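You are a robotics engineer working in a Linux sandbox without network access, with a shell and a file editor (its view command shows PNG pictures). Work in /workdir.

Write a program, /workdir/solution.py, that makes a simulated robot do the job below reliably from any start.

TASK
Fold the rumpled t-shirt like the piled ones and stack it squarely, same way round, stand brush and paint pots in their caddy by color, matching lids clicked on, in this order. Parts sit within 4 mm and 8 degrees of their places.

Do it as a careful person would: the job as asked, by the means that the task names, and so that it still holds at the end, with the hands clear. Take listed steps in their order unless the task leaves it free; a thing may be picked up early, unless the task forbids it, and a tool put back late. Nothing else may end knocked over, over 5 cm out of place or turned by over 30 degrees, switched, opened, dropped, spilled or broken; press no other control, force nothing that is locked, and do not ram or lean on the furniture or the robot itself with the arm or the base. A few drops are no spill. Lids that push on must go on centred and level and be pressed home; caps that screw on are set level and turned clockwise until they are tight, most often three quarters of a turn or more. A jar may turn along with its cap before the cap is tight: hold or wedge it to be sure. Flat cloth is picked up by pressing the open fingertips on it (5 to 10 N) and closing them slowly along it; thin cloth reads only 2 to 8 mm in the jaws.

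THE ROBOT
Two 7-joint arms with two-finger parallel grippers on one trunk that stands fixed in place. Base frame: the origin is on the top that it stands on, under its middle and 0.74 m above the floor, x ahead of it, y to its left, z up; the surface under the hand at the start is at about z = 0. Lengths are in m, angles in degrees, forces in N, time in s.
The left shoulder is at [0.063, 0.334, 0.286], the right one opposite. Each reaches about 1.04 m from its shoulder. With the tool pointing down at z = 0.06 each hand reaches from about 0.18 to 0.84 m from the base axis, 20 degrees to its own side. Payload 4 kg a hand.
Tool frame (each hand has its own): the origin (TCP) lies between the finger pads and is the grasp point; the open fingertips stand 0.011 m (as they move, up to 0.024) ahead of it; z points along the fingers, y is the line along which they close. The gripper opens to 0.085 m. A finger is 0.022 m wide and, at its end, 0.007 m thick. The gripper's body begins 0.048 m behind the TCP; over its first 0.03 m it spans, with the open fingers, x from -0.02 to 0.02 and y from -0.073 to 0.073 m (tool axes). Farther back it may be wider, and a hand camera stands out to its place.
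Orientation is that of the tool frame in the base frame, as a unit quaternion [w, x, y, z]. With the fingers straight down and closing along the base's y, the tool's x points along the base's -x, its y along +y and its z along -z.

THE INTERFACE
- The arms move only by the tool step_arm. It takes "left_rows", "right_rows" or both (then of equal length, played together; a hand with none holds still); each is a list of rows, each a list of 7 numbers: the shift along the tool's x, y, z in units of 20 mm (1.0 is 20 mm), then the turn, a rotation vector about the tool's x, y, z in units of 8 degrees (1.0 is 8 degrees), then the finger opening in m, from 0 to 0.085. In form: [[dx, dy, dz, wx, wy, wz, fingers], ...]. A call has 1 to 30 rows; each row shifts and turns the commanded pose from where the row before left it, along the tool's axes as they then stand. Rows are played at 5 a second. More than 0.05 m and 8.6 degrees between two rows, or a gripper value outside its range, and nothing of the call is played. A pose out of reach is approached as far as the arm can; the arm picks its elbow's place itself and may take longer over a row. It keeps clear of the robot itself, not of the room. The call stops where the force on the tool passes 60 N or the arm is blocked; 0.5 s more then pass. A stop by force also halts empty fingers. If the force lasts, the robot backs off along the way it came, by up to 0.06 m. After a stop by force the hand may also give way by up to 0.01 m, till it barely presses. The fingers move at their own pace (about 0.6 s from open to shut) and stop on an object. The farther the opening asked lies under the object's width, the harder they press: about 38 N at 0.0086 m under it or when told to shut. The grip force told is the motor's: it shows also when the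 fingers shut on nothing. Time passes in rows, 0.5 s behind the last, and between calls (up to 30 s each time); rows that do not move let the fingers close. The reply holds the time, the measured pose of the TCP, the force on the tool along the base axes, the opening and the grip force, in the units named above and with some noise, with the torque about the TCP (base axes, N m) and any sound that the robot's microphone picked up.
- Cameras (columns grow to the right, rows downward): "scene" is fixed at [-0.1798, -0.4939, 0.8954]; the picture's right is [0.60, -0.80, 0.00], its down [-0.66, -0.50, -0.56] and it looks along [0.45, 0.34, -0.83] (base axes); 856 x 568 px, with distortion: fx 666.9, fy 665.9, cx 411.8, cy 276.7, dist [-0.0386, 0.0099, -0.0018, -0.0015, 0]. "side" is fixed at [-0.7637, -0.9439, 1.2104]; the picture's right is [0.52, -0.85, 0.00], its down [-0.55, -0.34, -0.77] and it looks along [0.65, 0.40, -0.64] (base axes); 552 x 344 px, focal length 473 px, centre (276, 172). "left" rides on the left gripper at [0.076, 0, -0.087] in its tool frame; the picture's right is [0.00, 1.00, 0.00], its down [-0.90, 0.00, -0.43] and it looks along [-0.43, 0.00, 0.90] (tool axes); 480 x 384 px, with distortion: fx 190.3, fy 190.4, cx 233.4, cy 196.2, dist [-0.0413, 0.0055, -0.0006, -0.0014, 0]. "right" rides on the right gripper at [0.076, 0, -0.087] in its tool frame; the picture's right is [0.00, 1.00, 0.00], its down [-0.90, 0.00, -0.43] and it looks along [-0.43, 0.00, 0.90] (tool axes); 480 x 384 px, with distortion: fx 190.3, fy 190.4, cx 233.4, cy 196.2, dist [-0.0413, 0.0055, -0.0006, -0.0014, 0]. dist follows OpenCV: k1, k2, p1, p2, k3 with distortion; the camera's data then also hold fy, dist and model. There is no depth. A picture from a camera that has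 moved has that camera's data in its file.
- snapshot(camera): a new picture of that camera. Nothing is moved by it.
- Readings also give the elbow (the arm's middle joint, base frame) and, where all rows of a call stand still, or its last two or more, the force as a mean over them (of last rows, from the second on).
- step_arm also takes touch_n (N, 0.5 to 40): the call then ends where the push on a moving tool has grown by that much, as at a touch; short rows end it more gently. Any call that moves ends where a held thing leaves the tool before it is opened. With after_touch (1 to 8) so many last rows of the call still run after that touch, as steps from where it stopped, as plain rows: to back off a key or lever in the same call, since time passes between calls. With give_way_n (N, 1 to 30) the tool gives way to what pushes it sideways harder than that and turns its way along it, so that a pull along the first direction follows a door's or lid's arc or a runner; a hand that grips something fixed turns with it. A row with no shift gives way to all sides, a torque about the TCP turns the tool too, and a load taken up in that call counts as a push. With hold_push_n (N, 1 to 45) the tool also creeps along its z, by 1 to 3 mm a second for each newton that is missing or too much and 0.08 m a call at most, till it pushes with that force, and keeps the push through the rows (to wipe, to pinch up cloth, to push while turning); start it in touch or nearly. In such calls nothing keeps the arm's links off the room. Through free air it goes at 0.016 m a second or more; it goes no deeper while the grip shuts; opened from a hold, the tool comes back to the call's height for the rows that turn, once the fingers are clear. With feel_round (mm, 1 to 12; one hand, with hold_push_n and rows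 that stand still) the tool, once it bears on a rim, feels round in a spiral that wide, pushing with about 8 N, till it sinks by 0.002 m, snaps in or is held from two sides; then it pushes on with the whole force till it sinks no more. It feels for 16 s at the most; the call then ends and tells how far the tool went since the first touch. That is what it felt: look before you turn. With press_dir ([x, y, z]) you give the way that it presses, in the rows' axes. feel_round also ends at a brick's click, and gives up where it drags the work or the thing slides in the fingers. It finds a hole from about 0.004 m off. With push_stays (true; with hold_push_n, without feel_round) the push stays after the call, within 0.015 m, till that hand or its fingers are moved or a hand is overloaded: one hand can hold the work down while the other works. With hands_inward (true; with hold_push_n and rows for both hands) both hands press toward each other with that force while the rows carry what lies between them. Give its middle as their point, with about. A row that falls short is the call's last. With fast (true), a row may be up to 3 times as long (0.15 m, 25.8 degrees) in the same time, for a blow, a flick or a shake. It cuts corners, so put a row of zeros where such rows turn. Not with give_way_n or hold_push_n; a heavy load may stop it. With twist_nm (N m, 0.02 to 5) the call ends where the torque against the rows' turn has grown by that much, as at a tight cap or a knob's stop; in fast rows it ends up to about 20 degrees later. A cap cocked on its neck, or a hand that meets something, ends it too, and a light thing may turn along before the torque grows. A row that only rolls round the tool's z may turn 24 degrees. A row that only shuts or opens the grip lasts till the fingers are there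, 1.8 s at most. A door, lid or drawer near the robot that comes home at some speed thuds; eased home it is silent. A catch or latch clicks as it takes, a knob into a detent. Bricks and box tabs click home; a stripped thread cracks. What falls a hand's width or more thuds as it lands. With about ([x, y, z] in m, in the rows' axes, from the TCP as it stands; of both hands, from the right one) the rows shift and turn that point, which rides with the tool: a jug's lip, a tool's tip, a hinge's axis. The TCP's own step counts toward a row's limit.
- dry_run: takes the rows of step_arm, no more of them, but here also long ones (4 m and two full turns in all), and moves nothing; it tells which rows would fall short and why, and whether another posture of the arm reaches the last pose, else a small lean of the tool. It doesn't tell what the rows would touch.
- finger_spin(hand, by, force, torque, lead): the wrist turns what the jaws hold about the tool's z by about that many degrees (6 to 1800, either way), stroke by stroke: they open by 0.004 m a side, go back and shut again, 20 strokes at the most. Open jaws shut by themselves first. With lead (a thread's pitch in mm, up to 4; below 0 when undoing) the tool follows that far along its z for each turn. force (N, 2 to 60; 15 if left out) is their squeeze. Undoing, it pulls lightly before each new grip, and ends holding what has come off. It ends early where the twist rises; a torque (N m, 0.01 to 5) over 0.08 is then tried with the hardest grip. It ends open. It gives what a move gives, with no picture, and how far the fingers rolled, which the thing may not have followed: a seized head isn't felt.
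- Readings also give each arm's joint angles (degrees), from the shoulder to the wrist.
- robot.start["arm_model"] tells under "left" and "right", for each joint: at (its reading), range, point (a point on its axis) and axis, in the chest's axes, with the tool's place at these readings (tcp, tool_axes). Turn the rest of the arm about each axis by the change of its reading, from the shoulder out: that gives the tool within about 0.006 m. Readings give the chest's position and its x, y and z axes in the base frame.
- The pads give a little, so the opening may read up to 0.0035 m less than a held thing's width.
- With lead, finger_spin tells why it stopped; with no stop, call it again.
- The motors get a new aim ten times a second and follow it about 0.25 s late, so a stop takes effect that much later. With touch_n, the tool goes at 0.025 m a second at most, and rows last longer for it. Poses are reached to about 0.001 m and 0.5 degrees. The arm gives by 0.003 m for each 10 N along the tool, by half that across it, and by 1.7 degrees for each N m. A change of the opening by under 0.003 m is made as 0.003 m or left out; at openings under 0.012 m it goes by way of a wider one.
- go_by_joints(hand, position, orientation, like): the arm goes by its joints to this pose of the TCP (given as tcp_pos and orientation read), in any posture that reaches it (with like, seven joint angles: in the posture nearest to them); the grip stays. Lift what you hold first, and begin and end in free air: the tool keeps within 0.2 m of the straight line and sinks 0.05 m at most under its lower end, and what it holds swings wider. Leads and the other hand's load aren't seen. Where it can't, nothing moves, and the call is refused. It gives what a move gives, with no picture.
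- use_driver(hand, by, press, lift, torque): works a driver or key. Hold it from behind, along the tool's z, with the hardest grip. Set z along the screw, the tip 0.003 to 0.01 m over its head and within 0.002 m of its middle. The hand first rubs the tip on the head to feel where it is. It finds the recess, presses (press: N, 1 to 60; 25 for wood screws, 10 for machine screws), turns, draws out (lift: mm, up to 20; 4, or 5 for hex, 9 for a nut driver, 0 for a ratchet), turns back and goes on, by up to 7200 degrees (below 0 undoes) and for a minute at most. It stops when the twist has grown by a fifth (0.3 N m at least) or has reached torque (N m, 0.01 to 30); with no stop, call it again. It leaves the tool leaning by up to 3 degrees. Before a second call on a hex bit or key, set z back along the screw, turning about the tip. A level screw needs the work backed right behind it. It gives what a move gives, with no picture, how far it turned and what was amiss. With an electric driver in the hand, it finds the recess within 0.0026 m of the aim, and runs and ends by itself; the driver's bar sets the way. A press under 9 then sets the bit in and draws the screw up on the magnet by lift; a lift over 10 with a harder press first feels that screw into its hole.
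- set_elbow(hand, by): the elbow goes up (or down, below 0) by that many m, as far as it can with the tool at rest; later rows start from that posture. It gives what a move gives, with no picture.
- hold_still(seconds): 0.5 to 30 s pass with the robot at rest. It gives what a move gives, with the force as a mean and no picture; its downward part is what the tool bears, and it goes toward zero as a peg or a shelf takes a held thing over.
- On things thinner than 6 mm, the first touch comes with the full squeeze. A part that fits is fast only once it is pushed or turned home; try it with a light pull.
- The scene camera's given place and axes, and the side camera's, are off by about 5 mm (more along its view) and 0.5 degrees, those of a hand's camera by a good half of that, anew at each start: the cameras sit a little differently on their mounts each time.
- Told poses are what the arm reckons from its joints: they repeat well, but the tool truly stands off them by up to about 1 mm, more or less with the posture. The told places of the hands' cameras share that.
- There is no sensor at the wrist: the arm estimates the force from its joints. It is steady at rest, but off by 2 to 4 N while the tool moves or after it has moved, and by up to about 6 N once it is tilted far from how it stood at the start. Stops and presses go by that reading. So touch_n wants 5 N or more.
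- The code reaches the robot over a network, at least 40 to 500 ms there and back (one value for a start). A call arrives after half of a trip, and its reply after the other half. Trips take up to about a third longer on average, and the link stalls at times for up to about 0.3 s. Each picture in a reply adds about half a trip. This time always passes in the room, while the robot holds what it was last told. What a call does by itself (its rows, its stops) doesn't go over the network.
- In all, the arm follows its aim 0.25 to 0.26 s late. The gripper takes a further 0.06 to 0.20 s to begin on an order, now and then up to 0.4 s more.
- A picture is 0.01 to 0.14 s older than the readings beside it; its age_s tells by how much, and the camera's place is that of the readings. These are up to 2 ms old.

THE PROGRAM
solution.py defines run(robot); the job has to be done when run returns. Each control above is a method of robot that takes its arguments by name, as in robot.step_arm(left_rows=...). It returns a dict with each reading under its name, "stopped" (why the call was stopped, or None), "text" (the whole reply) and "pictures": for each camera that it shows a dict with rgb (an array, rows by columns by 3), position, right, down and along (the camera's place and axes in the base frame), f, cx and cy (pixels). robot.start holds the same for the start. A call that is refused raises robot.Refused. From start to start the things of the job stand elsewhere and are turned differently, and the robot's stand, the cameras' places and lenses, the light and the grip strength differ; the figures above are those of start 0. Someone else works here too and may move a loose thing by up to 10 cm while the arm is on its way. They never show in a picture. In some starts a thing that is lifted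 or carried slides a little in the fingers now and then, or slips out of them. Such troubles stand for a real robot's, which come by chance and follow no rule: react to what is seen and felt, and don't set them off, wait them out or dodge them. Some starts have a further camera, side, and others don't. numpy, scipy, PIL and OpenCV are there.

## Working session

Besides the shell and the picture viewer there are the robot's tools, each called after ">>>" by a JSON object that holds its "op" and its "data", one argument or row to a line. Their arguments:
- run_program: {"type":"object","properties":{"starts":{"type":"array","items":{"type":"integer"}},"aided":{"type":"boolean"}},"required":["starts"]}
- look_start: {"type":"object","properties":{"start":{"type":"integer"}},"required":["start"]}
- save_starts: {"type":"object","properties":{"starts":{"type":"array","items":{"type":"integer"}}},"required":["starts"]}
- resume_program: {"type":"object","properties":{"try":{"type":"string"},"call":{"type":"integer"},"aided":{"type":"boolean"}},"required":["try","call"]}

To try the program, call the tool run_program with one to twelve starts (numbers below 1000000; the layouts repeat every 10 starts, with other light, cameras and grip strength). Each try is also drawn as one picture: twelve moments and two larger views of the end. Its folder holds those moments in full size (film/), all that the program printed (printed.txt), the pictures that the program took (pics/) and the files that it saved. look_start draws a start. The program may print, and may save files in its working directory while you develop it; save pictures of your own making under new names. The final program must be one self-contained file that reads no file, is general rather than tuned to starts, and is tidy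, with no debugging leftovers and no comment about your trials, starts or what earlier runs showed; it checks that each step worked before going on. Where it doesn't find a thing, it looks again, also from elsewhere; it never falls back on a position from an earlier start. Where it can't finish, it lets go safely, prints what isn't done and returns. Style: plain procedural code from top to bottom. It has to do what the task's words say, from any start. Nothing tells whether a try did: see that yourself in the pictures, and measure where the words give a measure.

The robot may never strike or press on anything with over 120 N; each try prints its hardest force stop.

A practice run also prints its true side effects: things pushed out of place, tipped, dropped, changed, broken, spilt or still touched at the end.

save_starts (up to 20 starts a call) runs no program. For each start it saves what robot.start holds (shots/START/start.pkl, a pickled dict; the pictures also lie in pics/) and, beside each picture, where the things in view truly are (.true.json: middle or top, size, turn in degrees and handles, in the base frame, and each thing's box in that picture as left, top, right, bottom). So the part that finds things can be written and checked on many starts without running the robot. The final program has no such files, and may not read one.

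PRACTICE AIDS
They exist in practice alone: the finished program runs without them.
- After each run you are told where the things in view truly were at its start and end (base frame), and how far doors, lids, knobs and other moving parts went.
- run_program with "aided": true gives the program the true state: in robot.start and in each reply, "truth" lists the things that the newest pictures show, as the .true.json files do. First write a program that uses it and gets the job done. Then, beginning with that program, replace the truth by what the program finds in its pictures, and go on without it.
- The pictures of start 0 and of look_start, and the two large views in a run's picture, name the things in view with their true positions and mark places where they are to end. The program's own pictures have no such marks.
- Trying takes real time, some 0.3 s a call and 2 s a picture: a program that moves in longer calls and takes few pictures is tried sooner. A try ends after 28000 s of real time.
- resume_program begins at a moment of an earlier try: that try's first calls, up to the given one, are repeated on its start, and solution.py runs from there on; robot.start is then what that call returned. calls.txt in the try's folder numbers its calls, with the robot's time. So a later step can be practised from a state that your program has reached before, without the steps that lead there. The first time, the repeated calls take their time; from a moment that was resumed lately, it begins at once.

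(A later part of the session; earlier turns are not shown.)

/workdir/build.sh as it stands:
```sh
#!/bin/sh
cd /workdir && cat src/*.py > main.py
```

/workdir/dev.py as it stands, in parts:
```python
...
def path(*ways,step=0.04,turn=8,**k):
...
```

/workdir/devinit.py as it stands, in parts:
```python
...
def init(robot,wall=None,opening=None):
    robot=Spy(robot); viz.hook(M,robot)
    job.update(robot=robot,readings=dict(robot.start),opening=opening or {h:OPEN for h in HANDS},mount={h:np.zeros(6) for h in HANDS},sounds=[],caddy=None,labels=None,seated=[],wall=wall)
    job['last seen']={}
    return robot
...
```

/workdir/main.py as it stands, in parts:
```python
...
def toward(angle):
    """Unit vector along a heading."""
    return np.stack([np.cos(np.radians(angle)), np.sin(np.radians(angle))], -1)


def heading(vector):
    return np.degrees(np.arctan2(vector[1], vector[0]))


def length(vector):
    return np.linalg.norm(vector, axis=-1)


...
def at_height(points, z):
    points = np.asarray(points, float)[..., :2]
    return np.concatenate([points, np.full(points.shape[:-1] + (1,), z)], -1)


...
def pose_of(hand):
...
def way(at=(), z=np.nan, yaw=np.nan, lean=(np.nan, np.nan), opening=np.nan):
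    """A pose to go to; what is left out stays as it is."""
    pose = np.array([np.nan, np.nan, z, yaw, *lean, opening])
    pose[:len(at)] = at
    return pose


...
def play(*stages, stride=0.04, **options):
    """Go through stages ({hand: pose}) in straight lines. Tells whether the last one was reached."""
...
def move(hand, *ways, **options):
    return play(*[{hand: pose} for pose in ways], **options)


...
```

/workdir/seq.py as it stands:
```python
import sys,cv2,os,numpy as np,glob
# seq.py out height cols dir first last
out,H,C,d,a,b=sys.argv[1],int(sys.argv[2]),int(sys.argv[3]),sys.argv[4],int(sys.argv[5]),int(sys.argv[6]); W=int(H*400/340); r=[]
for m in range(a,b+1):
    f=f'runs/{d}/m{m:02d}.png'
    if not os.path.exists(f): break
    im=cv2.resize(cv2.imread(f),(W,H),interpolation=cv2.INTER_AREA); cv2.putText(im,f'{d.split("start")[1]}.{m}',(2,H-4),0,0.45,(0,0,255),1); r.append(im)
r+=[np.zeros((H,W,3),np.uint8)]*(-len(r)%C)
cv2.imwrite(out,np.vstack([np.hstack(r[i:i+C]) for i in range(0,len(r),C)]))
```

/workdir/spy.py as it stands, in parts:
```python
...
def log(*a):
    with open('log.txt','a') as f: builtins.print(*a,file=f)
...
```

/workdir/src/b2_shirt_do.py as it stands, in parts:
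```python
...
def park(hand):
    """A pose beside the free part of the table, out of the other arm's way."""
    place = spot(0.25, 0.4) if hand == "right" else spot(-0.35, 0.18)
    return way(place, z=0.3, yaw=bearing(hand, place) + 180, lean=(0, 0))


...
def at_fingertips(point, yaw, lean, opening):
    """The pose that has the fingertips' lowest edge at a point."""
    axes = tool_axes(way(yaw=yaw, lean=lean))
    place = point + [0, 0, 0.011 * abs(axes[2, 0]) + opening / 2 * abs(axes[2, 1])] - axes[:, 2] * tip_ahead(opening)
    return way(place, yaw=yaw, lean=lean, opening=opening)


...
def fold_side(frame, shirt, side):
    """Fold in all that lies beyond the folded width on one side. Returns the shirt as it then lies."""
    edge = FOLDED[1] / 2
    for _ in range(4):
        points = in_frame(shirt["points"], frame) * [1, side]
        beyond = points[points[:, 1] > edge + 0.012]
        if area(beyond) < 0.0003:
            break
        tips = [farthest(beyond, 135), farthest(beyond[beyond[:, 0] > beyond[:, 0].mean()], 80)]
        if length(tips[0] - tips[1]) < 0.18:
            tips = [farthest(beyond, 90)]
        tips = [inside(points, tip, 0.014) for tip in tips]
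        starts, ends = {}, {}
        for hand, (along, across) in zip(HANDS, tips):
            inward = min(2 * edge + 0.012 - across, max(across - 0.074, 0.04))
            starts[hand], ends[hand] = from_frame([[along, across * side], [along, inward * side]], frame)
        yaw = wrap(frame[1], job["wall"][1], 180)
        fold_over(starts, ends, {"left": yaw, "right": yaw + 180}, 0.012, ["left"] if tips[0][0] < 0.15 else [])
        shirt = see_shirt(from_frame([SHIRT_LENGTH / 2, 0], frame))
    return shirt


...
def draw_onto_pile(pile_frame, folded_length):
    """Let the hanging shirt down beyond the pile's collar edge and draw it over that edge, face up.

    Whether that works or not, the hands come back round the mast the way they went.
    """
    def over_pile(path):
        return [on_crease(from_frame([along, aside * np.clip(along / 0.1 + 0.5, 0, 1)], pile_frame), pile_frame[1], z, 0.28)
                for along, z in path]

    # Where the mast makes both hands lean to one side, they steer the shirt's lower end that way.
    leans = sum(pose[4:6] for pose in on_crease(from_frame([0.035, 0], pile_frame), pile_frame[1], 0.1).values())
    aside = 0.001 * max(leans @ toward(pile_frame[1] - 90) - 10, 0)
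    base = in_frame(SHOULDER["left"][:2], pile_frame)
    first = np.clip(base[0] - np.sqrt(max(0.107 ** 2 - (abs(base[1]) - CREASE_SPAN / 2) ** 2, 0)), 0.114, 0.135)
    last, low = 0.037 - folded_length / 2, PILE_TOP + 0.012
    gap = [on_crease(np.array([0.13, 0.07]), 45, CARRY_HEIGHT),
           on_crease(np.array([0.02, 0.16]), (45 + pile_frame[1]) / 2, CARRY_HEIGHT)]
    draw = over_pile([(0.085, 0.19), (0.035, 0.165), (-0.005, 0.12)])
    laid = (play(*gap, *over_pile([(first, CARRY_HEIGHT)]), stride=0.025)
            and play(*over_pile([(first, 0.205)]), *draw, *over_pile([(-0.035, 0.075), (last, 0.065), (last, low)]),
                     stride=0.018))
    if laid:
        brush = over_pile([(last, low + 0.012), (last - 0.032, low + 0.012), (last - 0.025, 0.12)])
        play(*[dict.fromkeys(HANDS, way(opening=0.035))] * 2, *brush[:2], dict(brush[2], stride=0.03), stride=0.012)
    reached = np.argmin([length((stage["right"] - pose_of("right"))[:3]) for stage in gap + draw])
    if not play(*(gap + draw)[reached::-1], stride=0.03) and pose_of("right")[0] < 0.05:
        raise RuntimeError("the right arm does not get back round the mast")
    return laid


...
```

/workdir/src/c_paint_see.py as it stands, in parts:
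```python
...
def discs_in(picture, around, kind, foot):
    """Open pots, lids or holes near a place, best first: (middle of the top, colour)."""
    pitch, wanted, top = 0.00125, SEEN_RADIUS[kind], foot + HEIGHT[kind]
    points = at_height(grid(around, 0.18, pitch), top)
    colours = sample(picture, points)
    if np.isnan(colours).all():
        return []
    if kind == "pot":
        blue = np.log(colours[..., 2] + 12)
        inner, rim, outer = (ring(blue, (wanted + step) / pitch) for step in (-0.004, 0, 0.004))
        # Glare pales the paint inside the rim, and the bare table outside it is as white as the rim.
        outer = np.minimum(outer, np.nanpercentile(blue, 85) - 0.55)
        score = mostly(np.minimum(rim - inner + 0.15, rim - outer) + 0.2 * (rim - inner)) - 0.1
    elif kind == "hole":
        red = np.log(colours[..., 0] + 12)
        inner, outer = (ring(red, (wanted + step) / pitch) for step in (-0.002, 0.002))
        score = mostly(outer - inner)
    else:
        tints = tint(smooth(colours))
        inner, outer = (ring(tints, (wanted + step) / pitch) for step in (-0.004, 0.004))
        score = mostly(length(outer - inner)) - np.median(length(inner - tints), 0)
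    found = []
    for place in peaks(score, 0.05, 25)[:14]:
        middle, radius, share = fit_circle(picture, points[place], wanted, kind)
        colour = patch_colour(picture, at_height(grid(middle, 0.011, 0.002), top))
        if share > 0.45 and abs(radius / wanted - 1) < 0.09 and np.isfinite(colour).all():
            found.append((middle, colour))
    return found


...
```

View /workdir/v/a.png

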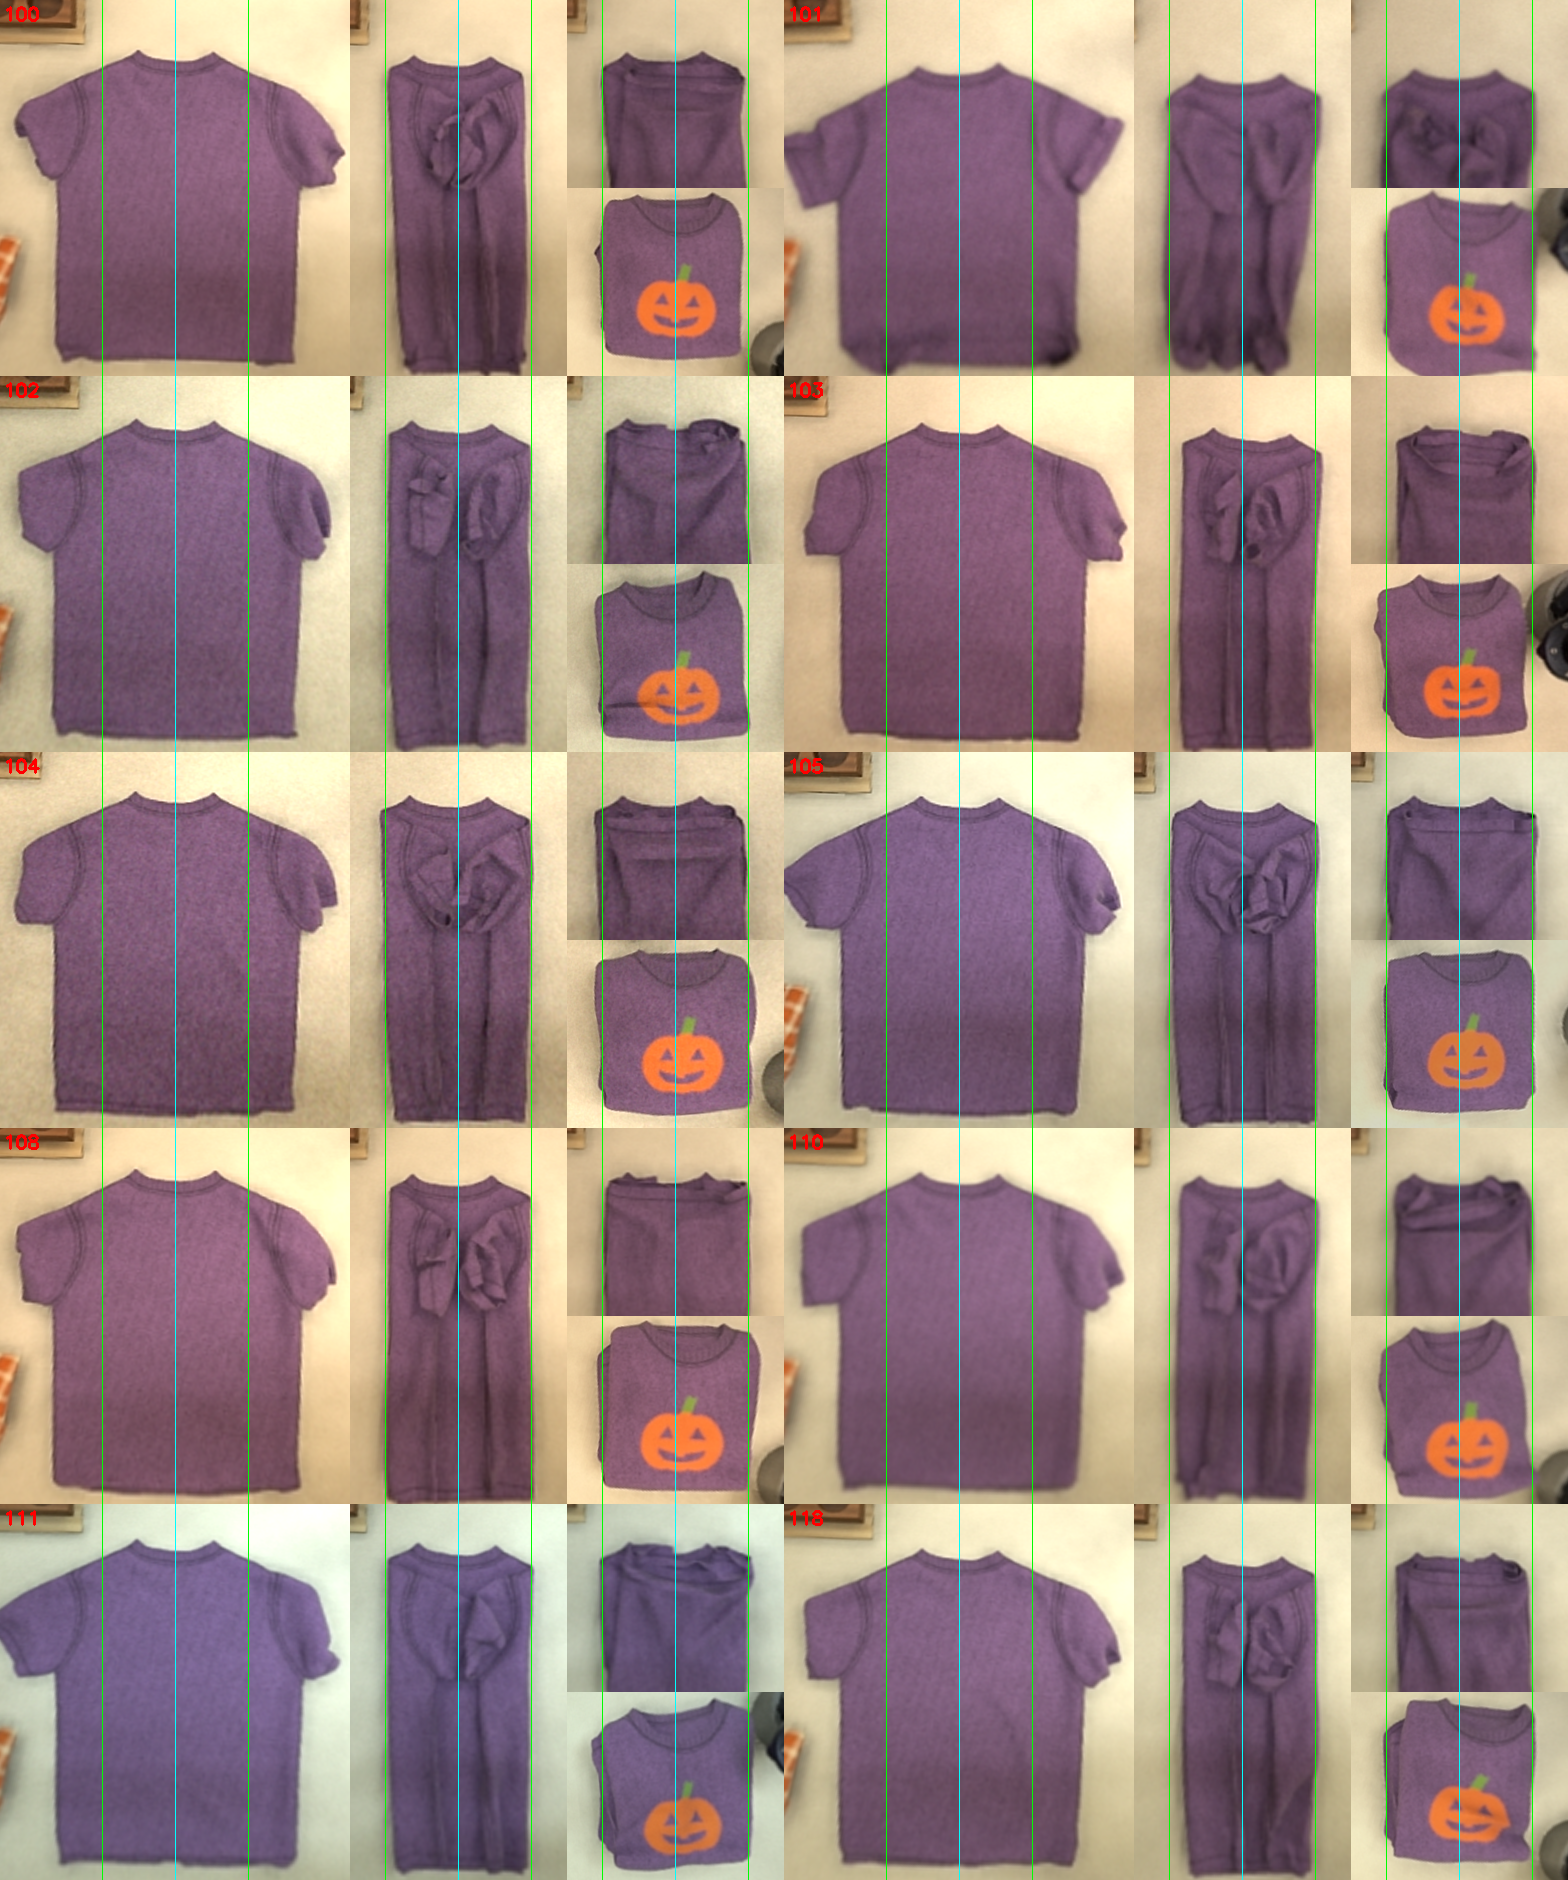

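```bash
cd /workdir; for s in 105 108; do sed -n 1,40p runs/045_start$s/log.txt | cut -c1-330; python seq.py v/s$s.png 300 6 045_start$s 1 6; done; python - <<'EOF'
import cv2,numpy as np
cv2.imwrite('v/a.png',np.vstack([cv2.imread(f'v/s{s}.png') for s in (105,108)]))
EOF
```

```text
#1 t=4.0 rt=3  l[0.3804, -0.0002, 0.3296] F[0.2, 0.9, -0.5] o=0.0853/0.0 q3=29 ev=0.23  
#2 snap left
WALL_IN <pic> -> (0.5760, 44)
#3 t=9.7 rt=8  l[0.4157, -0.0286, 0.3994] F[0.0, 1.0, 0.1] o=0.0853/0.1 q3=11 ev=0.26 r[0.5298, -0.2952, 0.299] F[0.6, -0.3, -0.8] o=0.0853/0.0 q3=-6 ev=-0.08  
#4 snap left
MAP 1
#5 t=12.0 rt=12  l[0.2355, -0.1615, 0.3999] F[0.0, 1.7, 0.9] o=0.0853/0.2 q3=8 ev=0.18 r[0.5297, -0.2953, 0.3004] F[0.8, -0.7, -0.2] o=0.0853/0.1 q3=-6 ev=-0.08  
#6 snap left
MAP 2
FRAME_OF <(3741, 2)> 298.5000 ([ 0.1669 -0.0123], [ 0.0314 -0.0843]) -> ([ 0.0992 -0.0483], -58.0509)
#7 t=17.0 rt=18  l[0.0385, -0.0957, 0.0514] F[0.7, 0.7, 0.7] o=0.03/0.0 q3=27 ev=0.04 r[0.2318, -0.1032, 0.038] F[-0.5, -0.2, 0.8] o=0.0295/0.2 q3=-8 ev=0.02  ["left SHORT: row 19 (row 19: the arm would meet the robot's body; short by 0.013 m and 0.0 degrees)"]
#8 t=23.9 rt=100  l[0.0389, -0.0972, 0.0261] F[0.1, 0.6, 6.4] o=0.0041/27.6 q3=24 ev=0.03 r[0.2334, -0.1003, 0.0263] F[1.1, 0.3, 9.4] o=0.0041/9.5 q3=-6 ev=0.03  
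PINCH {'left': array([ 0.0383, -0.0968]), 'right': array([ 0.2322, -0.1011])} ({'left': np.float64(178.74392547570247), 'right': np.float64(178.74392547570247)},) True
#9 t=28.1 rt=157  l[0.3684, 0.0289, 0.4169] F[-0.8, 1.3, 0.4] o=0.0036/26.9 q3=34 ev=0.23 r[0.5002, -0.1059, 0.4164] F[0.3, -0.1, -0.9] o=0.0036/9.0 q3=-1 ev=-0.02  
#10 t=34.1 rt=261 {'touch_n': 5.5} l[0.2929, 0.109, 0.4207] F[0.7, -0.3, 0.4] o=0.0036/27.3 q3=30 ev=0.28 r[0.5771, -0.1846, 0.4205] F[-0.2, 1.7, -1.2] o=0.0036/8.2 q3=-1 ev=-0.01  
#11 t=39.0 rt=339  l[0.2258, 0.0446, 0.032] F[1.3, 1.0, 0.1] o=0.0036/27.1 q3=23 ev=0.16 r[0.5147, -0.2496, 0.0322] F[0.9, 0.9, -0.9] o=0.0036/8.3 q3=-2 ev=0.03  
#12 t=41.4 rt=362  l[0.2259, 0.0433, 0.1203] F[-0.2, 1.4, 0.3] o=0.0295/0.0 q3=37 ev=0.17 r[0.5149, -0.2494, 0.1201] F[0.9, -0.1, 0.5] o=0.0304/0.2 q3=-3 ev=-0.01  
HANG_AND_LAY ([ 0.2322 -0.1011], [ 0.0383 -0.0968]) False -> True
#13 t=44.6 rt=367  l[0.417, -0.0298, 0.3994] F[0.1, 1.3, 0.2] o=0.0853/0.0 q3=25 ev=0.24 r[0.5292, -0.2947, 0.3] F[0.0, -0.5, -1.4] o=0.0304/0.1 q3=-14 ev=-0.09  
#14 snap left
MAP 3
FRAME_OF <(12189, 2)> 231.0000 ([0.6048 0.0082], [0.3968 0.1725]) -> ([0.5008 0.0903], -105.5209)
#15 t=48.8 rt=377  l[0.3962, 0.1551, 0.0376] F[0.2, 1.3, 1.4] o=0.0295/0.2 q3=34 ev=0.25 r[0.5862, 0.0055, 0.0388] F[0.5, 0.7, -0.4] o=0.0304/0.2 q3=-4 ev=0.15  
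#16 t=52.1 rt=412  l[0.3993, 0.1545, 0.0258] F[-1.0, 0.0, 5.9] o=0.0036/27.0 q3=31 ev=0.26 r[0.5889, 0.0065, 0.0264] F[0.4, -2.3, 4.2] o=0.0041/27.0 q3=-4 ev=0.16  
PINCH {'left': array([0.3984, 0.1555]), 'right': array([0.5881, 0.0053])} ({'left': np.float64(141.62349904299157), 'right': np.float64(141.62349904299157)},) True
#17 t=54.9 rt=447  l[0.3533, 0.0475, 0.4172] F[-0.6, 1.6, -1.6] o=0.0036/27.0 q3=50 ev=0.22 r[0.518, -0.1257, 0.4172] F[0.2, -0.5, 0.4] o=0.0036/26.2 q3=-2 ev=-0.01  
#18 t=60.3 rt=494  l[0.4791, 0.1675, 0.0334] F[-1.0, 0.7, 0.2] o=0.0036/26.6 q3=32 ev=0.29 r[0.6454, -0.0024, 0.0327] F[-0.4, 0.0, 0.9] o=0.0036/26.6 q3=-1 ev=0.17  
#19 t=63.5 rt=509  l[0.4805, 0.1679, 0.1185] F[0.4, 0.7, 2.1] o=0.0295/0.0 q3=38 ev=0.28 r[0.6453, -0.0015, 0.1183] F[0.6, -0.3, 0.0] o=0.0295/0.1 q3=-0 ev=0.16  
HANG_AND_LAY ([0.5881 0.0053], [0.3984 0.1555]) True -> True
#20 t=66.7 rt=512  l[0.4149, -0.0295, 0.4007] F[-0.9, 0.2, 0.7] o=0.0853/0.1 q3=21 ev=0.24 r[0.5304, -0.2957, 0.301] F[-0.7, -0.1, 0.4] o=0.0295/0.1 q3=-14 ev=-0.09  
#21 snap left
MAP 4
FRAME_OF <(17747, 2)> 225.0000 ([ 0.6661 -0.0068], [0.4761 0.1882]) -> ([0.5711 0.0907], -134.8258)
#22 t=70.8 rt=522  l[0.6492, -0.007, 0.0387] F[0.2, 2.0, 1.2] o=0.0295/0.0 q3=18 ev=0.34 r[0.5277, -0.2464, 0.0401] F[0.3, 0.3, -1.7] o=0.0295/0.1 q3=-18 ev=0.00  
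#23 t=77.5 rt=584  l[0.6512, -0.0065, 0.0259] F[-0.2, 0.4, 5.2] o=0.0032/27.2 q3=17 ev=0.35 r[0.5269, -0.246, 0.0267] F[0.7, 0.1, 6.0] o=0.0024/9.6 q3=-17 ev=0.01  
PINCH {'left': array([ 0.6504, -0.0063]), 'right': array([ 0.526 , -0.2463])} ({'left': np.float64(45.17419890345096), 'right': np.float64(225.17419890345096)},) True
#24 t=80.5 rt=614  l[0.5965, 0.0455, 0.0343] F[-0.3, -0.2, 1.5] o=0.0032/27.2 q3=18 ev=0.33 r[0.3672, -0.0884, 0.0339] F[0.5, 0.9, 0.2] o=0.0024/9.8 q3=-15 ev=0.05  
#25 t=84.1 rt=638  l[0.5744, 0.0692, 0.1188] F[0.9, 0.5, 1.6] o=0.0304/0.0 q3=20 ev=0.32 r[0.3671, -0.0888, 0.12] F[0.1, -0.5, 0.8] o=0.0304/0.0 q3=-22 ev=-0.01  
#26 t=87.3 rt=642  l[0.4274, -0.0545, 0.4006] F[0.6, 0.7, 0.6] o=0.0848/0.0 q3=21 ev=0.24 r[0.5299, -0.294, 0.2993] F[0.4, -0.9, 0.1] o=0.0304/0.0 q3=-11 ev=-0.08  
#27 snap left
#1 t=4.0 rt=4  l[0.3792, 0.0001, 0.3306] F[-1.0, -0.6, 1.2] o=0.0852/0.1 q3=24 ev=0.24  
#2 snap left
WALL_IN <pic> -> (0.5880, 44)
#3 t=10.0 rt=9  l[0.4254, -0.0211, 0.3995] F[0.5, -0.2, -1.4] o=0.0852/0.0 q3=8 ev=0.27 r[0.5384, -0.2867, 0.3001] F[0.8, -0.9, -1.7] o=0.0852/0.1 q3=16 ev=-0.04  
#4 snap left
MAP 1
#5 t=12.4 rt=14  l[0.2403, -0.1578, 0.3988] F[1.7, -1.1, -1.6] o=0.0852/0.0 q3=3 ev=0.19 r[0.5381, -0.2869, 0.3003] F[0.4, -0.9, -0.6] o=0.0852/0.1 q3=16 ev=-0.04  
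#6 snap left
MAP 2
FRAME_OF <(3838, 2)> 298.5000 ([ 0.1678 -0.0146], [ 0.0308 -0.086 ]) -> ([ 0.0993 -0.0503], -58.4719)
#7 t=17.4 rt=21  l[0.036, -0.0996, 0.0498] F[0.7, 1.8, -0.8] o=0.0304/0.0 q3=24 ev=0.04 r[0.2327, -0.1061, 0.0384] F[0.7, -0.8, 1.1] o=0.0304/0.0 q3=2 ev=0.01  ["left SHORT: row 19 (row 19: the arm would meet the robot's body; short by 0.011 m and 0.0 degrees)"]
#8 t=24.3 rt=138  l[0.0369, -0.0994, 0.0262] F[0.9, 0.8, 6.7] o=0.0044/9.0 q3=21 ev=0.03 r[0.2337, -0.1039, 0.0261] F[0.0, 1.1, 5.4] o=0.0036/10.3 q3=1 ev=0.03  
PINCH {'left': array([ 0.0369, -0.0989]), 'right': array([ 0.2333, -0.105 ])} ({'left': np.float64(178.2361003289863), 'right': np.float64(178.2361003289863)},) True
#9 t=28.0 rt=193  l[0.3752, 0.0379, 0.4196] F[-1.3, -0.8, -2.9] o=0.004/8.1 q3=33 ev=0.24 r[0.5111, -0.1015, 0.4168] F[-0.6, -1.0, 1.2] o=0.0032/9.6 q3=20 ev=0.01  
#10 t=33.1 rt=254 {'touch_n': 5.5} l[0.3021, 0.1165, 0.4187] F[1.6, 0.8, 0.6] o=0.004/8.5 q3=29 ev=0.28 r[0.5858, -0.1798, 0.4195] F[-0.3, 1.0, -0.6] o=0.0032/9.8 q3=21 ev=0.01  
#11 t=38.0 rt=301  l[0.236, 0.0527, 0.0322] F[0.4, 1.9, -0.5] o=0.004/7.8 q3=22 ev=0.17 r[0.5221, -0.2404, 0.0327] F[0.8, 0.6, 0.4] o=0.0032/9.3 q3=15 ev=0.07  
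#12 t=40.4 rt=314  l[0.2364, 0.0521, 0.1198] F[0.4, 1.4, -0.7] o=0.03/0.1 q3=36 ev=0.18 r[0.523, -0.2402, 0.1202] F[0.3, -0.5, -1.0] o=0.03/0.0 q3=18 ev=0.03  
HANG_AND_LAY ([ 0.2333 -0.105 ], [ 0.0369 -0.0989]) False -> True
#13 t=43.6 rt=318  l[0.4246, -0.0204, 0.4004] F[-0.3, 0.2, -1.2] o=0.0852/0.1 q3=23 ev=0.25 r[0.5374, -0.2871, 0.2998] F[-0.2, 0.5, -1.6] o=0.03/0.1 q3=8 ev=-0.05  
#14 snap left
MAP 3
FRAME_OF <(12426, 2)> 229.5000 ([0.6262 0.0105], [0.4182 0.1855]) -> ([0.5222 0.098 ], -103.9532)
#15 t=47.8 rt=332  l[0.4186, 0.1704, 0.0391] F[0.2, -1.5, 1.2] o=0.03/0.1 q3=34 ev=0.27 r[0.6088, 0.0063, 0.0374] F[-0.5, -0.7, 1.5] o=0.03/0.0 q3=14 ev=0.17  
#16 t=54.4 rt=413  l[0.4193, 0.1667, 0.0265] F[1.2, -1.0, 8.9] o=0.0036/34.1 q3=31 ev=0.28 r[0.6099, 0.0085, 0.0264] F[0.4, -0.1, 2.6] o=0.004/8.5 q3=14 ev=0.18  
PINCH {'left': array([0.4185, 0.1685]), 'right': array([0.6095, 0.0076])} ({'left': np.float64(139.88796983129015), 'right': np.float64(139.88796983129015)},) True
#17 t=58.1 rt=456  l[0.3563, 0.0577, 0.4153] F[1.8, -0.3, -1.0] o=0.0036/33.7 q3=48 ev=0.22 r[0.5321, -0.1192, 0.4171] F[0.0, 0.6, 0.0] o=0.004/7.6 q3=18 ev=0.02  
#18 t=63.5 rt=500  l[0.4828, 0.1798, 0.0322] F[-0.1, 0.2, 1.3] o=0.0036/33.8 q3=31 ev=0.31 r[0.6554, 0.0021, 0.0345] F[0.6, -0.4, -0.3] o=0.004/8.0 q3=15 ev=0.19  
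#19 t=66.5 rt=514  l[0.4828, 0.1796, 0.1195] F[0.9, 0.8, -0.9] o=0.0296/0.2 q3=38 ev=0.28 r[0.6552, 0.0031, 0.1178] F[0.9, 0.4, 1.0] o=0.03/0.0 q3=16 ev=0.17  
HANG_AND_LAY ([0.6095 0.0076], [0.4185 0.1685]) True -> True
#20 t=69.8 rt=517  l[0.4235, -0.0219, 0.3992] F[0.0, 1.7, 1.0] o=0.0852/0.2 q3=20 ev=0.25 r[0.5378, -0.2871, 0.3007] F[0.3, 0.1, 0.3] o=0.03/0.1 q3=6 ev=-0.06  
#21 snap left
MAP 4
FRAME_OF <(18028, 2)> 223.5000 ([ 0.6739 -0.0064], [0.4801 0.1982]) -> ([0.577  0.0959], -134.9085)
#22 t=73.6 rt=527  l[0.6586, -0.0049, 0.0387] F[0.9, -1.5, -0.2] o=0.0304/0.1 q3=17 ev=0.35 r[0.4937, -0.2331, 0.0384] F[0.0, -1.0, -0.8] o=0.03/0.0 q3=-2 ev=0.03  
#23 t=75.8 rt=549  l[0.6608, -0.0023, 0.0265] F[2.1, 0.5, 4.1] o=0.0024/34.4 q3=17 ev=0.35 r[0.4954, -0.2319, 0.0263] F[1.0, 2.0, 6.8] o=0.0036/33.8 q3=-2 ev=0.04  
PINCH {'left': array([ 0.6599, -0.0033]), 'right': array([ 0.4946, -0.2326])} ({'left': np.float64(45.09148288491701), 'right': np.float64(225.091482884917)},) True
#24 t=78.9 rt=579  l[0.6058, 0.0493, 0.0341] F[1.7, 1.5, -0.6] o=0.0024/33.3 q3=16 ev=0.34 r[0.3808, -0.1217, 0.0334] F[1.0, 0.3, 0.2] o=0.0036/33.8 q3=-2 ev=0.05  
#25 t=81.8 rt=600  l[0.5829, 0.0718, 0.1199] F[-0.4, 1.5, -0.3] o=0.0304/0.1 q3=18 ev=0.33 r[0.3811, -0.1212, 0.1208] F[0.5, -0.8, 0.5] o=0.0304/0.0 q3=-2 ev=-0.02  
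#26 t=85.1 rt=605  l[0.4355, -0.0488, 0.3987] F[2.4, 0.5, -0.2] o=0.0852/0.1 q3=19 ev=0.25 r[0.5396, -0.2866, 0.2984] F[-0.3, -1.2, 0.0] o=0.0304/0.0 q3=10 ev=-0.05  
#27 snap left
```

View /workdir/v/a.png

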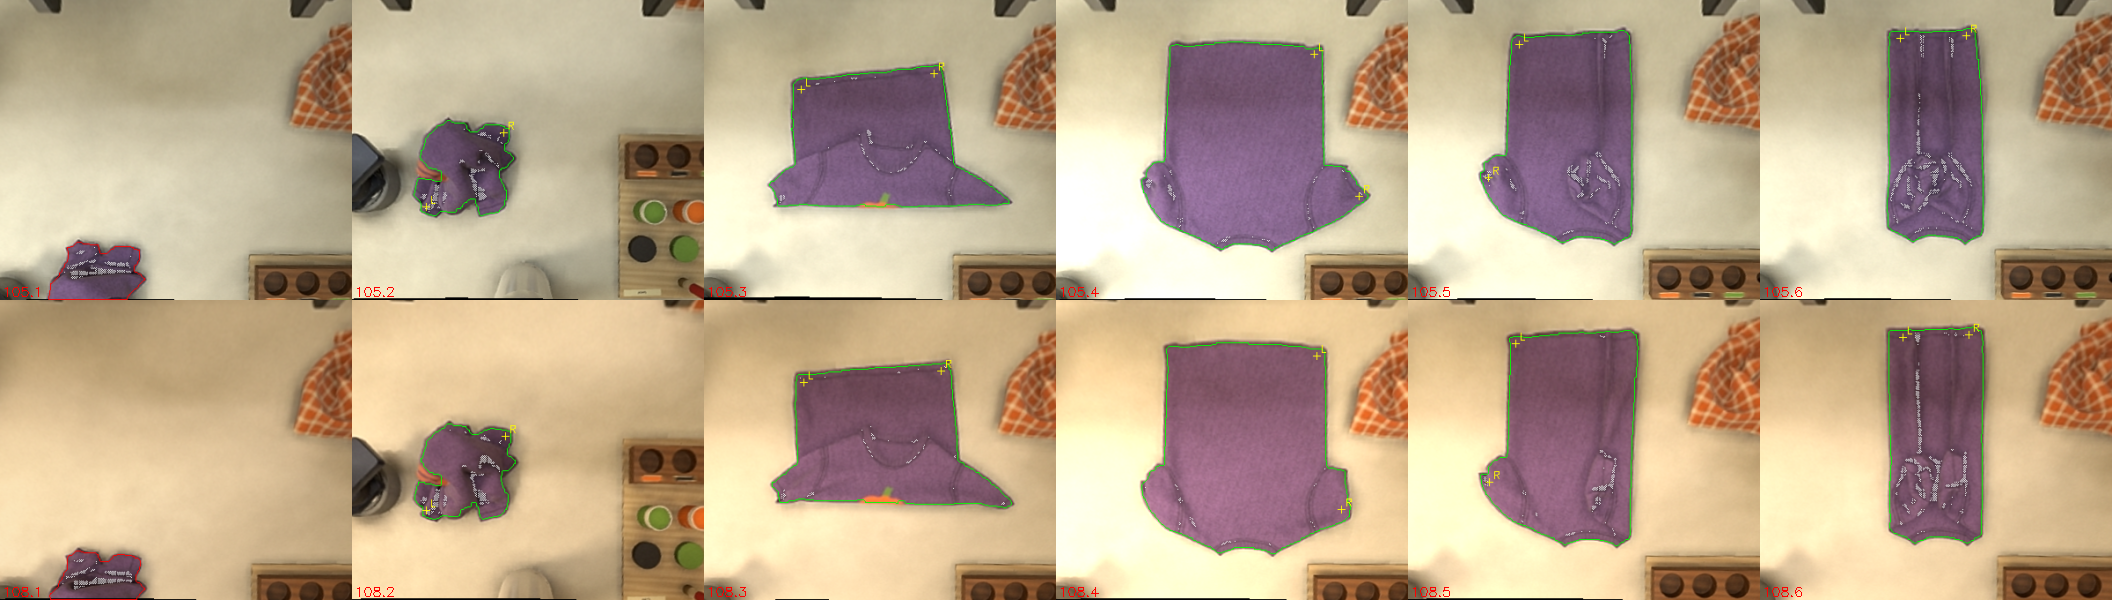

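```bash
cd /workdir; cat devinit.py; cat dry3.py; cat spy.py | head -50
```

```text
import sys; sys.path.insert(0,'/workdir')
import main as M, viz
from main import *
from spy import *
def init(robot,wall=None,opening=None):
    robot=Spy(robot); viz.hook(M,robot)
    job.update(robot=robot,readings=dict(robot.start),opening=opening or {h:OPEN for h in HANDS},mount={h:np.zeros(6) for h in HANDS},sounds=[],caddy=None,labels=None,seated=[],wall=wall)
    job['last seen']={}
    return robot
def shot(robot,cam,name):
    r=robot.snapshot(camera=cam); cv2.imwrite(name+'.png',r['pictures'][cam]['rgb'][...,::-1])
    t=robot.thing('purple t-shirt')
    if t: log('T',name,{k:t.get(k) for k in('centre','top_z','own_corners','neck','lies_open')})
    return r['pictures'][cam]
def oblique(robot,middle,angle,name):
    """two slanting close views of the pile"""
    ims=[]
    for yaw,z in ((angle-90,0.17),(angle,0.17)):
        p=way(middle+toward(yaw)*(-0.05),z=z,yaw=yaw,lean=(0,0),opening=OPEN); p[4:6]=reach_lean('left',p[:3])
        move('left',p); pic=look('left')
        c=project(pic,at_height(middle,0.05)).astype(int); im=np.pad(pic['rgb'],((150,150),(150,150),(0,0)))
        ims.append(im[c[1]+30:c[1]+270,c[0]+30:c[0]+270])
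    cv2.imwrite(name+'.png',np.hstack(ims)[...,::-1])
def segd(a,b,c,d):
    t=np.linspace(0,1,25)[:,None]; P=a+(b-a)*t
    return min(distance_to_line(p,c,d) for p in P)
def segs(h):
    p=pose_of(h); ax=tool_axes(p); w=p[:3]-ax[:,2]*WRIST_TO_TCP; e=np.array(job['readings'][h+'_elbow']); cam=p[:3]+ax@[0.076,0,-0.1]
    return {'up':(SHOULDER[h],e,0.048),'fore':(e,w,0.046),'hand':(w,p[:3]-ax[:,2]*0.08,0.046),'cam':(cam-ax[:,1]*0.02,cam+ax[:,1]*0.02,0.025),'base':(SHOULDER[h]*[1,1,0],SHOULDER[h],0.048)}
def clearance(tag=''):
    S={h:segs(h) for h in HANDS}; m=(np.array([0,0,0.1]),np.array([-0.2,0,0.9]))
    mast=min((segd(a,b,*m)-r-0.014,h[0]+k) for h in HANDS for k,(a,b,r) in S[h].items())
    arms=min((segd(a,b,c,d)-r-s,k+'-'+l) for k,(a,b,r) in S['left'].items() for l,(c,d,s) in S['right'].items())
    e=job['readings']['left_elbow']
    log('CLEAR',tag,'mast %.3f %s'%mast,'arms %.3f %s'%arms,'elbow v %.3f'%((e[0]+e[1])*.7071),'qL',np.round(job['readings']['left_joint angles']),'qR',np.round(job['readings']['right_joint angles']))
import sys; sys.path.insert(0,'/workdir')
from devinit import *
from dry2 import PILES
def oc(middle, angle, z, left_room, bound, yl=-84, yr=270):
    shoulder, stage, apart = SHOULDER["left"][:2], {}, 0.08
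    for hand in HANDS[::-1]:
        outward = toward(angle - 90) * SIDE[hand]
        tip = middle + outward * CREASE_SPAN / 2
        wrist = tip + outward * apart
        room = np.interp(length(tip - shoulder), [0.075, 0.11], [0.29, left_room if hand == "left" else 0.21])
        while length(wrist - shoulder) < room:
            wrist = wrist - toward(angle) * 0.005
        if hand == "right" and wrist[0] < 0.08:
            wrist = np.maximum(wrist, bound)
        apart = max(apart, 0.14 - (wrist - tip) @ outward)
        lean = toward(heading(tip - wrist)) * np.degrees(np.arcsin(length(tip - wrist) / (WRIST_TO_TCP + tip_ahead(0))))
        stage[hand] = way(at_fingertips(at_height(tip, z), angle + (yr if hand == "right" else yl), lean, 0)[:6])
    return stage
def run(robot):
    robot=init(robot)
    st=on_crease(np.array([0.35,-0.135]),45,0.25)
    for h in HANDS: st[h][6]=0.035
    play(st)
    for k in (1,):
      x,y,a=PILES[k]; fr=(np.array([x,y]),a)
      for bound in ((-0.07,0.11),(-0.11,0.11),(-0.15,0.11),(-0.12,0.09),(-0.16,0.09),(-0.19,0.1)):
        op=lambda path:[oc(from_frame([al,0],fr),a,z,0.28,bound) for al,z in path]
        gap=[on_crease(np.array([0.13,0.07]),45,0.25),on_crease(np.array([0.02,0.16]),(45+a)/2,0.25)]
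        path=gap+op([(0.135,0.25),(0.135,0.205),(0.085,0.19),(0.035,0.165),(-0.005,0.12),(-0.035,0.075),(-0.066,0.065),(-0.098,0.064)])
        ok=play(*path)
        p=pose_of('right')
        log('RES',k,bound,ok,'lean',p[4:6],'along-lean %.1f'%(p[4:6]@toward(a)),'left',pose_of('left')[4:6],'elbow',job['readings']['right_elbow']); clearance()
        n=np.argmin([length((s['right']-p)[:3]) for s in path])
        if not play(*path[n::-1]): log('RES stuck'); return
"""dev only: log the robot's calls"""
import numpy as np, time, builtins, os
np.set_printoptions(precision=4, suppress=True, linewidth=220)
def log(*a):
    with open('log.txt','a') as f: builtins.print(*a,file=f)
def startno(): return int(os.getcwd().split('start')[-1].split('_')[0])
class Capped(Exception): pass
class Spy:
    cap=1e9
    def __init__(s,r): s.r=r; s.start=r.start; s.Refused=r.Refused; s.n=0; s.truth=r.start.get('truth'); s.t0=time.time()
    def __getattr__(s,name):
        f=getattr(s.r,name)
        def g(**k):
            try: r=f(**k)
            except s.Refused as e: log('REFUSED',name,e); raise
            s.n+=1
            if r.get('time_s',0)-s.start['time_s']>s.cap: raise Capped
            if r.get('truth'): s.truth=r['truth']
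            if name=='snapshot': log(f'#{s.n} snap',k['camera']); return r
            if name=='dry_run': log(f'#{s.n} dry',r['text'][:150]); return r
            o={a:b for a,b in k.items() if 'rows' not in a and a not in('position','orientation','like','press_dir')}
            hs=[h for h in('left','right') if h+'_rows' in k or k.get('hand')==h] or ['left','right']
            extra=[l.replace('hand out of reach, approached as far as the arm can','SHORT')[:200] for l in r['text'].split('\n') if not l.startswith(('left_','right_','chest','time_s','stop')) and 'allow a turn' not in l]
            log(f"#{s.n} t={r['time_s']} rt={time.time()-s.t0:.0f}",o or '',*[f"{h[0]}{r[h+'_tcp_pos']} F{r[h+'_wrist_force']} o={r[h+'_opening']}/{r[h+'_gripper_force']} q3={r[h+'_joint angles'][2]:.0f} ev={(r[h+'_elbow'][0]+r[h+'_elbow'][1])*.707:.2f}" for h in hs],'STOP '+r['stopped'].replace('the force on the tool changed by as much as was asked','touch').split(';')[0][:100] if r['stopped'] else '',extra or '')
            return r
        return g
    def thing(s,name):
        for t in s.truth or []:
            if t['name']==name: return t
def trace(M,*names):
    import functools
    for n in names:
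        def mk(f,n):
            def g(*a,**k):
                r=f(*a,**k)
                sh=lambda x: '<pic>' if isinstance(x,dict) else f'<{x.shape}>' if isinstance(x,np.ndarray) and x.size>12 else '('+', '.join(map(sh,x))+')' if isinstance(x,(tuple,list)) else f'{x:.4f}' if isinstance(x,float) else str(x).replace('\n','')
                log(n.upper(),*map(sh,a),'->',sh(r)); return r
            return g
        setattr(M,n,mk(getattr(M,n),n))
```

```bash
cd /workdir; cp -r src src_old5; python - <<'EOF'
import re
p='src/c_paint_see.py'; s=open(p).read()
s=s.replace('''        if share > 0.45 and abs(radius / wanted - 1) < 0.09 and np.isfinite(colour).all():
''','''        # A bright lid blurs outward over the dark caddy.
        if share > 0.42 and 0.91 < radius / wanted < (1.18 if kind == "lid" else 1.09) and np.isfinite(colour).all():
''')
open(p,'w').write(s)
p='src/b2_shirt_do.py'; s=open(p).read()
s=s.replace("last, low = 0.037 - folded_length / 2","last, low = 0.032 - folded_length / 2")
s=s.replace("inward = min(2 * edge + 0.012 - across, max(across - 0.074, 0.04))","inward = min(2 * edge + 0.018 - across, max(across - 0.074, 0.04))")
open(p,'w').write(s)
EOF
./build.sh; cat > solution.py <<'EOF'
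import sys; sys.path.insert(0,'/workdir')
from devinit import *
def run(robot):
    robot=init(robot,wall=(0.58,44))
    play({'left':way((0.3,-0.1),z=0.25,yaw=178,opening=0.03),'right':park('right')})
    for place in ((0.038,-0.097),(0.02,-0.095),(0.0,-0.1),(0.05,-0.075),(0.075,-0.05),(0.03,-0.08)):
        place=np.array(place)
        for lean in (0,8,16):
            L=toward(heading(-place))*lean
            ok=move('left',*[at_fingertips(at_height(place,z),178,L,0.03) for z in (0.13,0.05)])
            p=pose_of('left'); g=at_fingertips(at_height(place,0.05),178,L,0.03)
            log('RES',place,lean,ok,'miss %.3f'%length((p-g)[:3]),p[3:6])
            move('left',way((0.2,-0.15),z=0.2,lean=(0,0),yaw=178))
EOF
```

```text
(no output)
```

>>> {"op": "run_program", "data": {
  "starts": [105]
}}

```text
start 105: the program ran to its end; ended at 87 s after 37 calls; force stops 0; side effects: none; picture: runs/046_start105/film.png
truly, at the start (base frame, m): purple t-shirt middle [0.14, -0.099, 0.032], its own corners (two of the hem, then the upper outer ends) [[0.094, -0.18, 0.004], [0.162, -0.13, 0.001], [0.242, -0.096, 0.003], [0.052, -0.063, 0.009]], the middle of its top edge [0.165, -0.012, 0.01], 22% lying open; orange paint pot middle [0.364, -0.435, 0.028], turned -45.0 degrees; black paint pot middle [0.415, -0.486, 0.028], turned -45.0 degrees; green paint pot middle [0.313, -0.384, 0.028], turned -45.0 degrees; stencil brush middle [0.272, -0.527, 0.042], turned -45.0 degrees; orange pot lid middle [0.37, -0.537, 0.012], turned -45.0 degrees; black pot lid middle [0.262, -0.429, 0.012], turned -45.0 degrees; green pot lid middle [0.316, -0.483, 0.012], turned -45.0 degrees; paint board middle [0.357, -0.442, 0.003], turned -45.0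 degrees; paint caddy middle [0.428, -0.371, 0.018], turned -45.0 degrees
truly, at the end (base frame, m): purple t-shirt middle [0.142, -0.099, 0.031], its own corners (two of the hem, then the upper outer ends) [[0.095, -0.183, 0.004], [0.162, -0.132, 0.001], [0.243, -0.097, 0.003], [0.051, -0.063, 0.008]], the middle of its top edge [0.165, -0.011, 0.01], 22% lying open; orange paint pot middle [0.364, -0.435, 0.028], turned -45.0 degrees; black paint pot middle [0.415, -0.486, 0.028], turned -45.0 degrees; green paint pot middle [0.313, -0.384, 0.028], turned -45.0 degrees; stencil brush middle [0.272, -0.527, 0.042], turned -45.0 degrees; orange pot lid middle [0.37, -0.537, 0.012], turned -45.0 degrees; black pot lid middle [0.262, -0.429, 0.012], turned -45.0 degrees; green pot lid middle [0.316, -0.483, 0.012], turned -45.0 degrees; paint caddy middle [0.428, -0.371, 0.018], turned -45.0 degrees; paint board middle [0.357, -0.442, 0.003], turned -45.0 degrees; orange napkin middle [0.737, -0.148, 0.014], its own corners [[0.801, -0.157, 0.001], [0.782, -0.065, 0.004], [0.633, -0.167, 0.001], [0.773, -0.258, 0.001]], 34% lying open
```

```bash
cd /workdir; grep "RES\|SHORT" runs/046_start105/log.txt | cut -c1-250
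```

```text
RES [ 0.038 -0.097] 0 True miss 0.002 [177.823   -0.2247   0.2335]
RES [ 0.038 -0.097] 8 True miss 0.001 [177.9334  -2.5037   7.3824]
RES [ 0.038 -0.097] 16 True miss 0.001 [178.1482  -5.7362  15.041 ]
RES [ 0.02  -0.095] 0 True miss 0.001 [178.0521   0.235    0.3398]
RES [ 0.02  -0.095] 8 True miss 0.001 [177.9314  -1.5799   7.8315]
RES [ 0.02  -0.095] 16 True miss 0.002 [178.3796  -3.4598  15.574 ]
RES [ 0.  -0.1] 0 True miss 0.002 [178.0521   0.0039   0.2291]
RES [ 0.  -0.1] 8 True miss 0.001 [177.7016   0.2758   8.0268]
RES [ 0.  -0.1] 16 True miss 0.002 [178.3796   0.226   15.9815]
RES [ 0.05  -0.075] 0 True miss 0.002 [177.9376   0.1166   0.1125]
RES [ 0.05  -0.075] 8 True miss 0.001 [178.0482  -4.3604   6.4943]
RES [ 0.05  -0.075] 16 True miss 0.001 [178.0325  -8.9638  13.6052]
RES [ 0.075 -0.05 ] 0 True miss 0.001 [178.0521  -0.233   -0.2252]
RES [ 0.075 -0.05 ] 8 True miss 0.001 [178.163   -6.4671   4.231 ]
RES [ 0.075 -0.05 ] 16 True miss 0.002 [177.9167 -13.1713   9.2086]
RES [ 0.03 -0.08] 0 True miss 0.000 [177.9376   0.2209  -0.4623]
RES [ 0.03 -0.08] 8 True miss 0.002 [178.2778  -2.5296   7.1465]
RES [ 0.03 -0.08] 16 True miss 0.002 [177.801   -5.3487  14.9387]
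```

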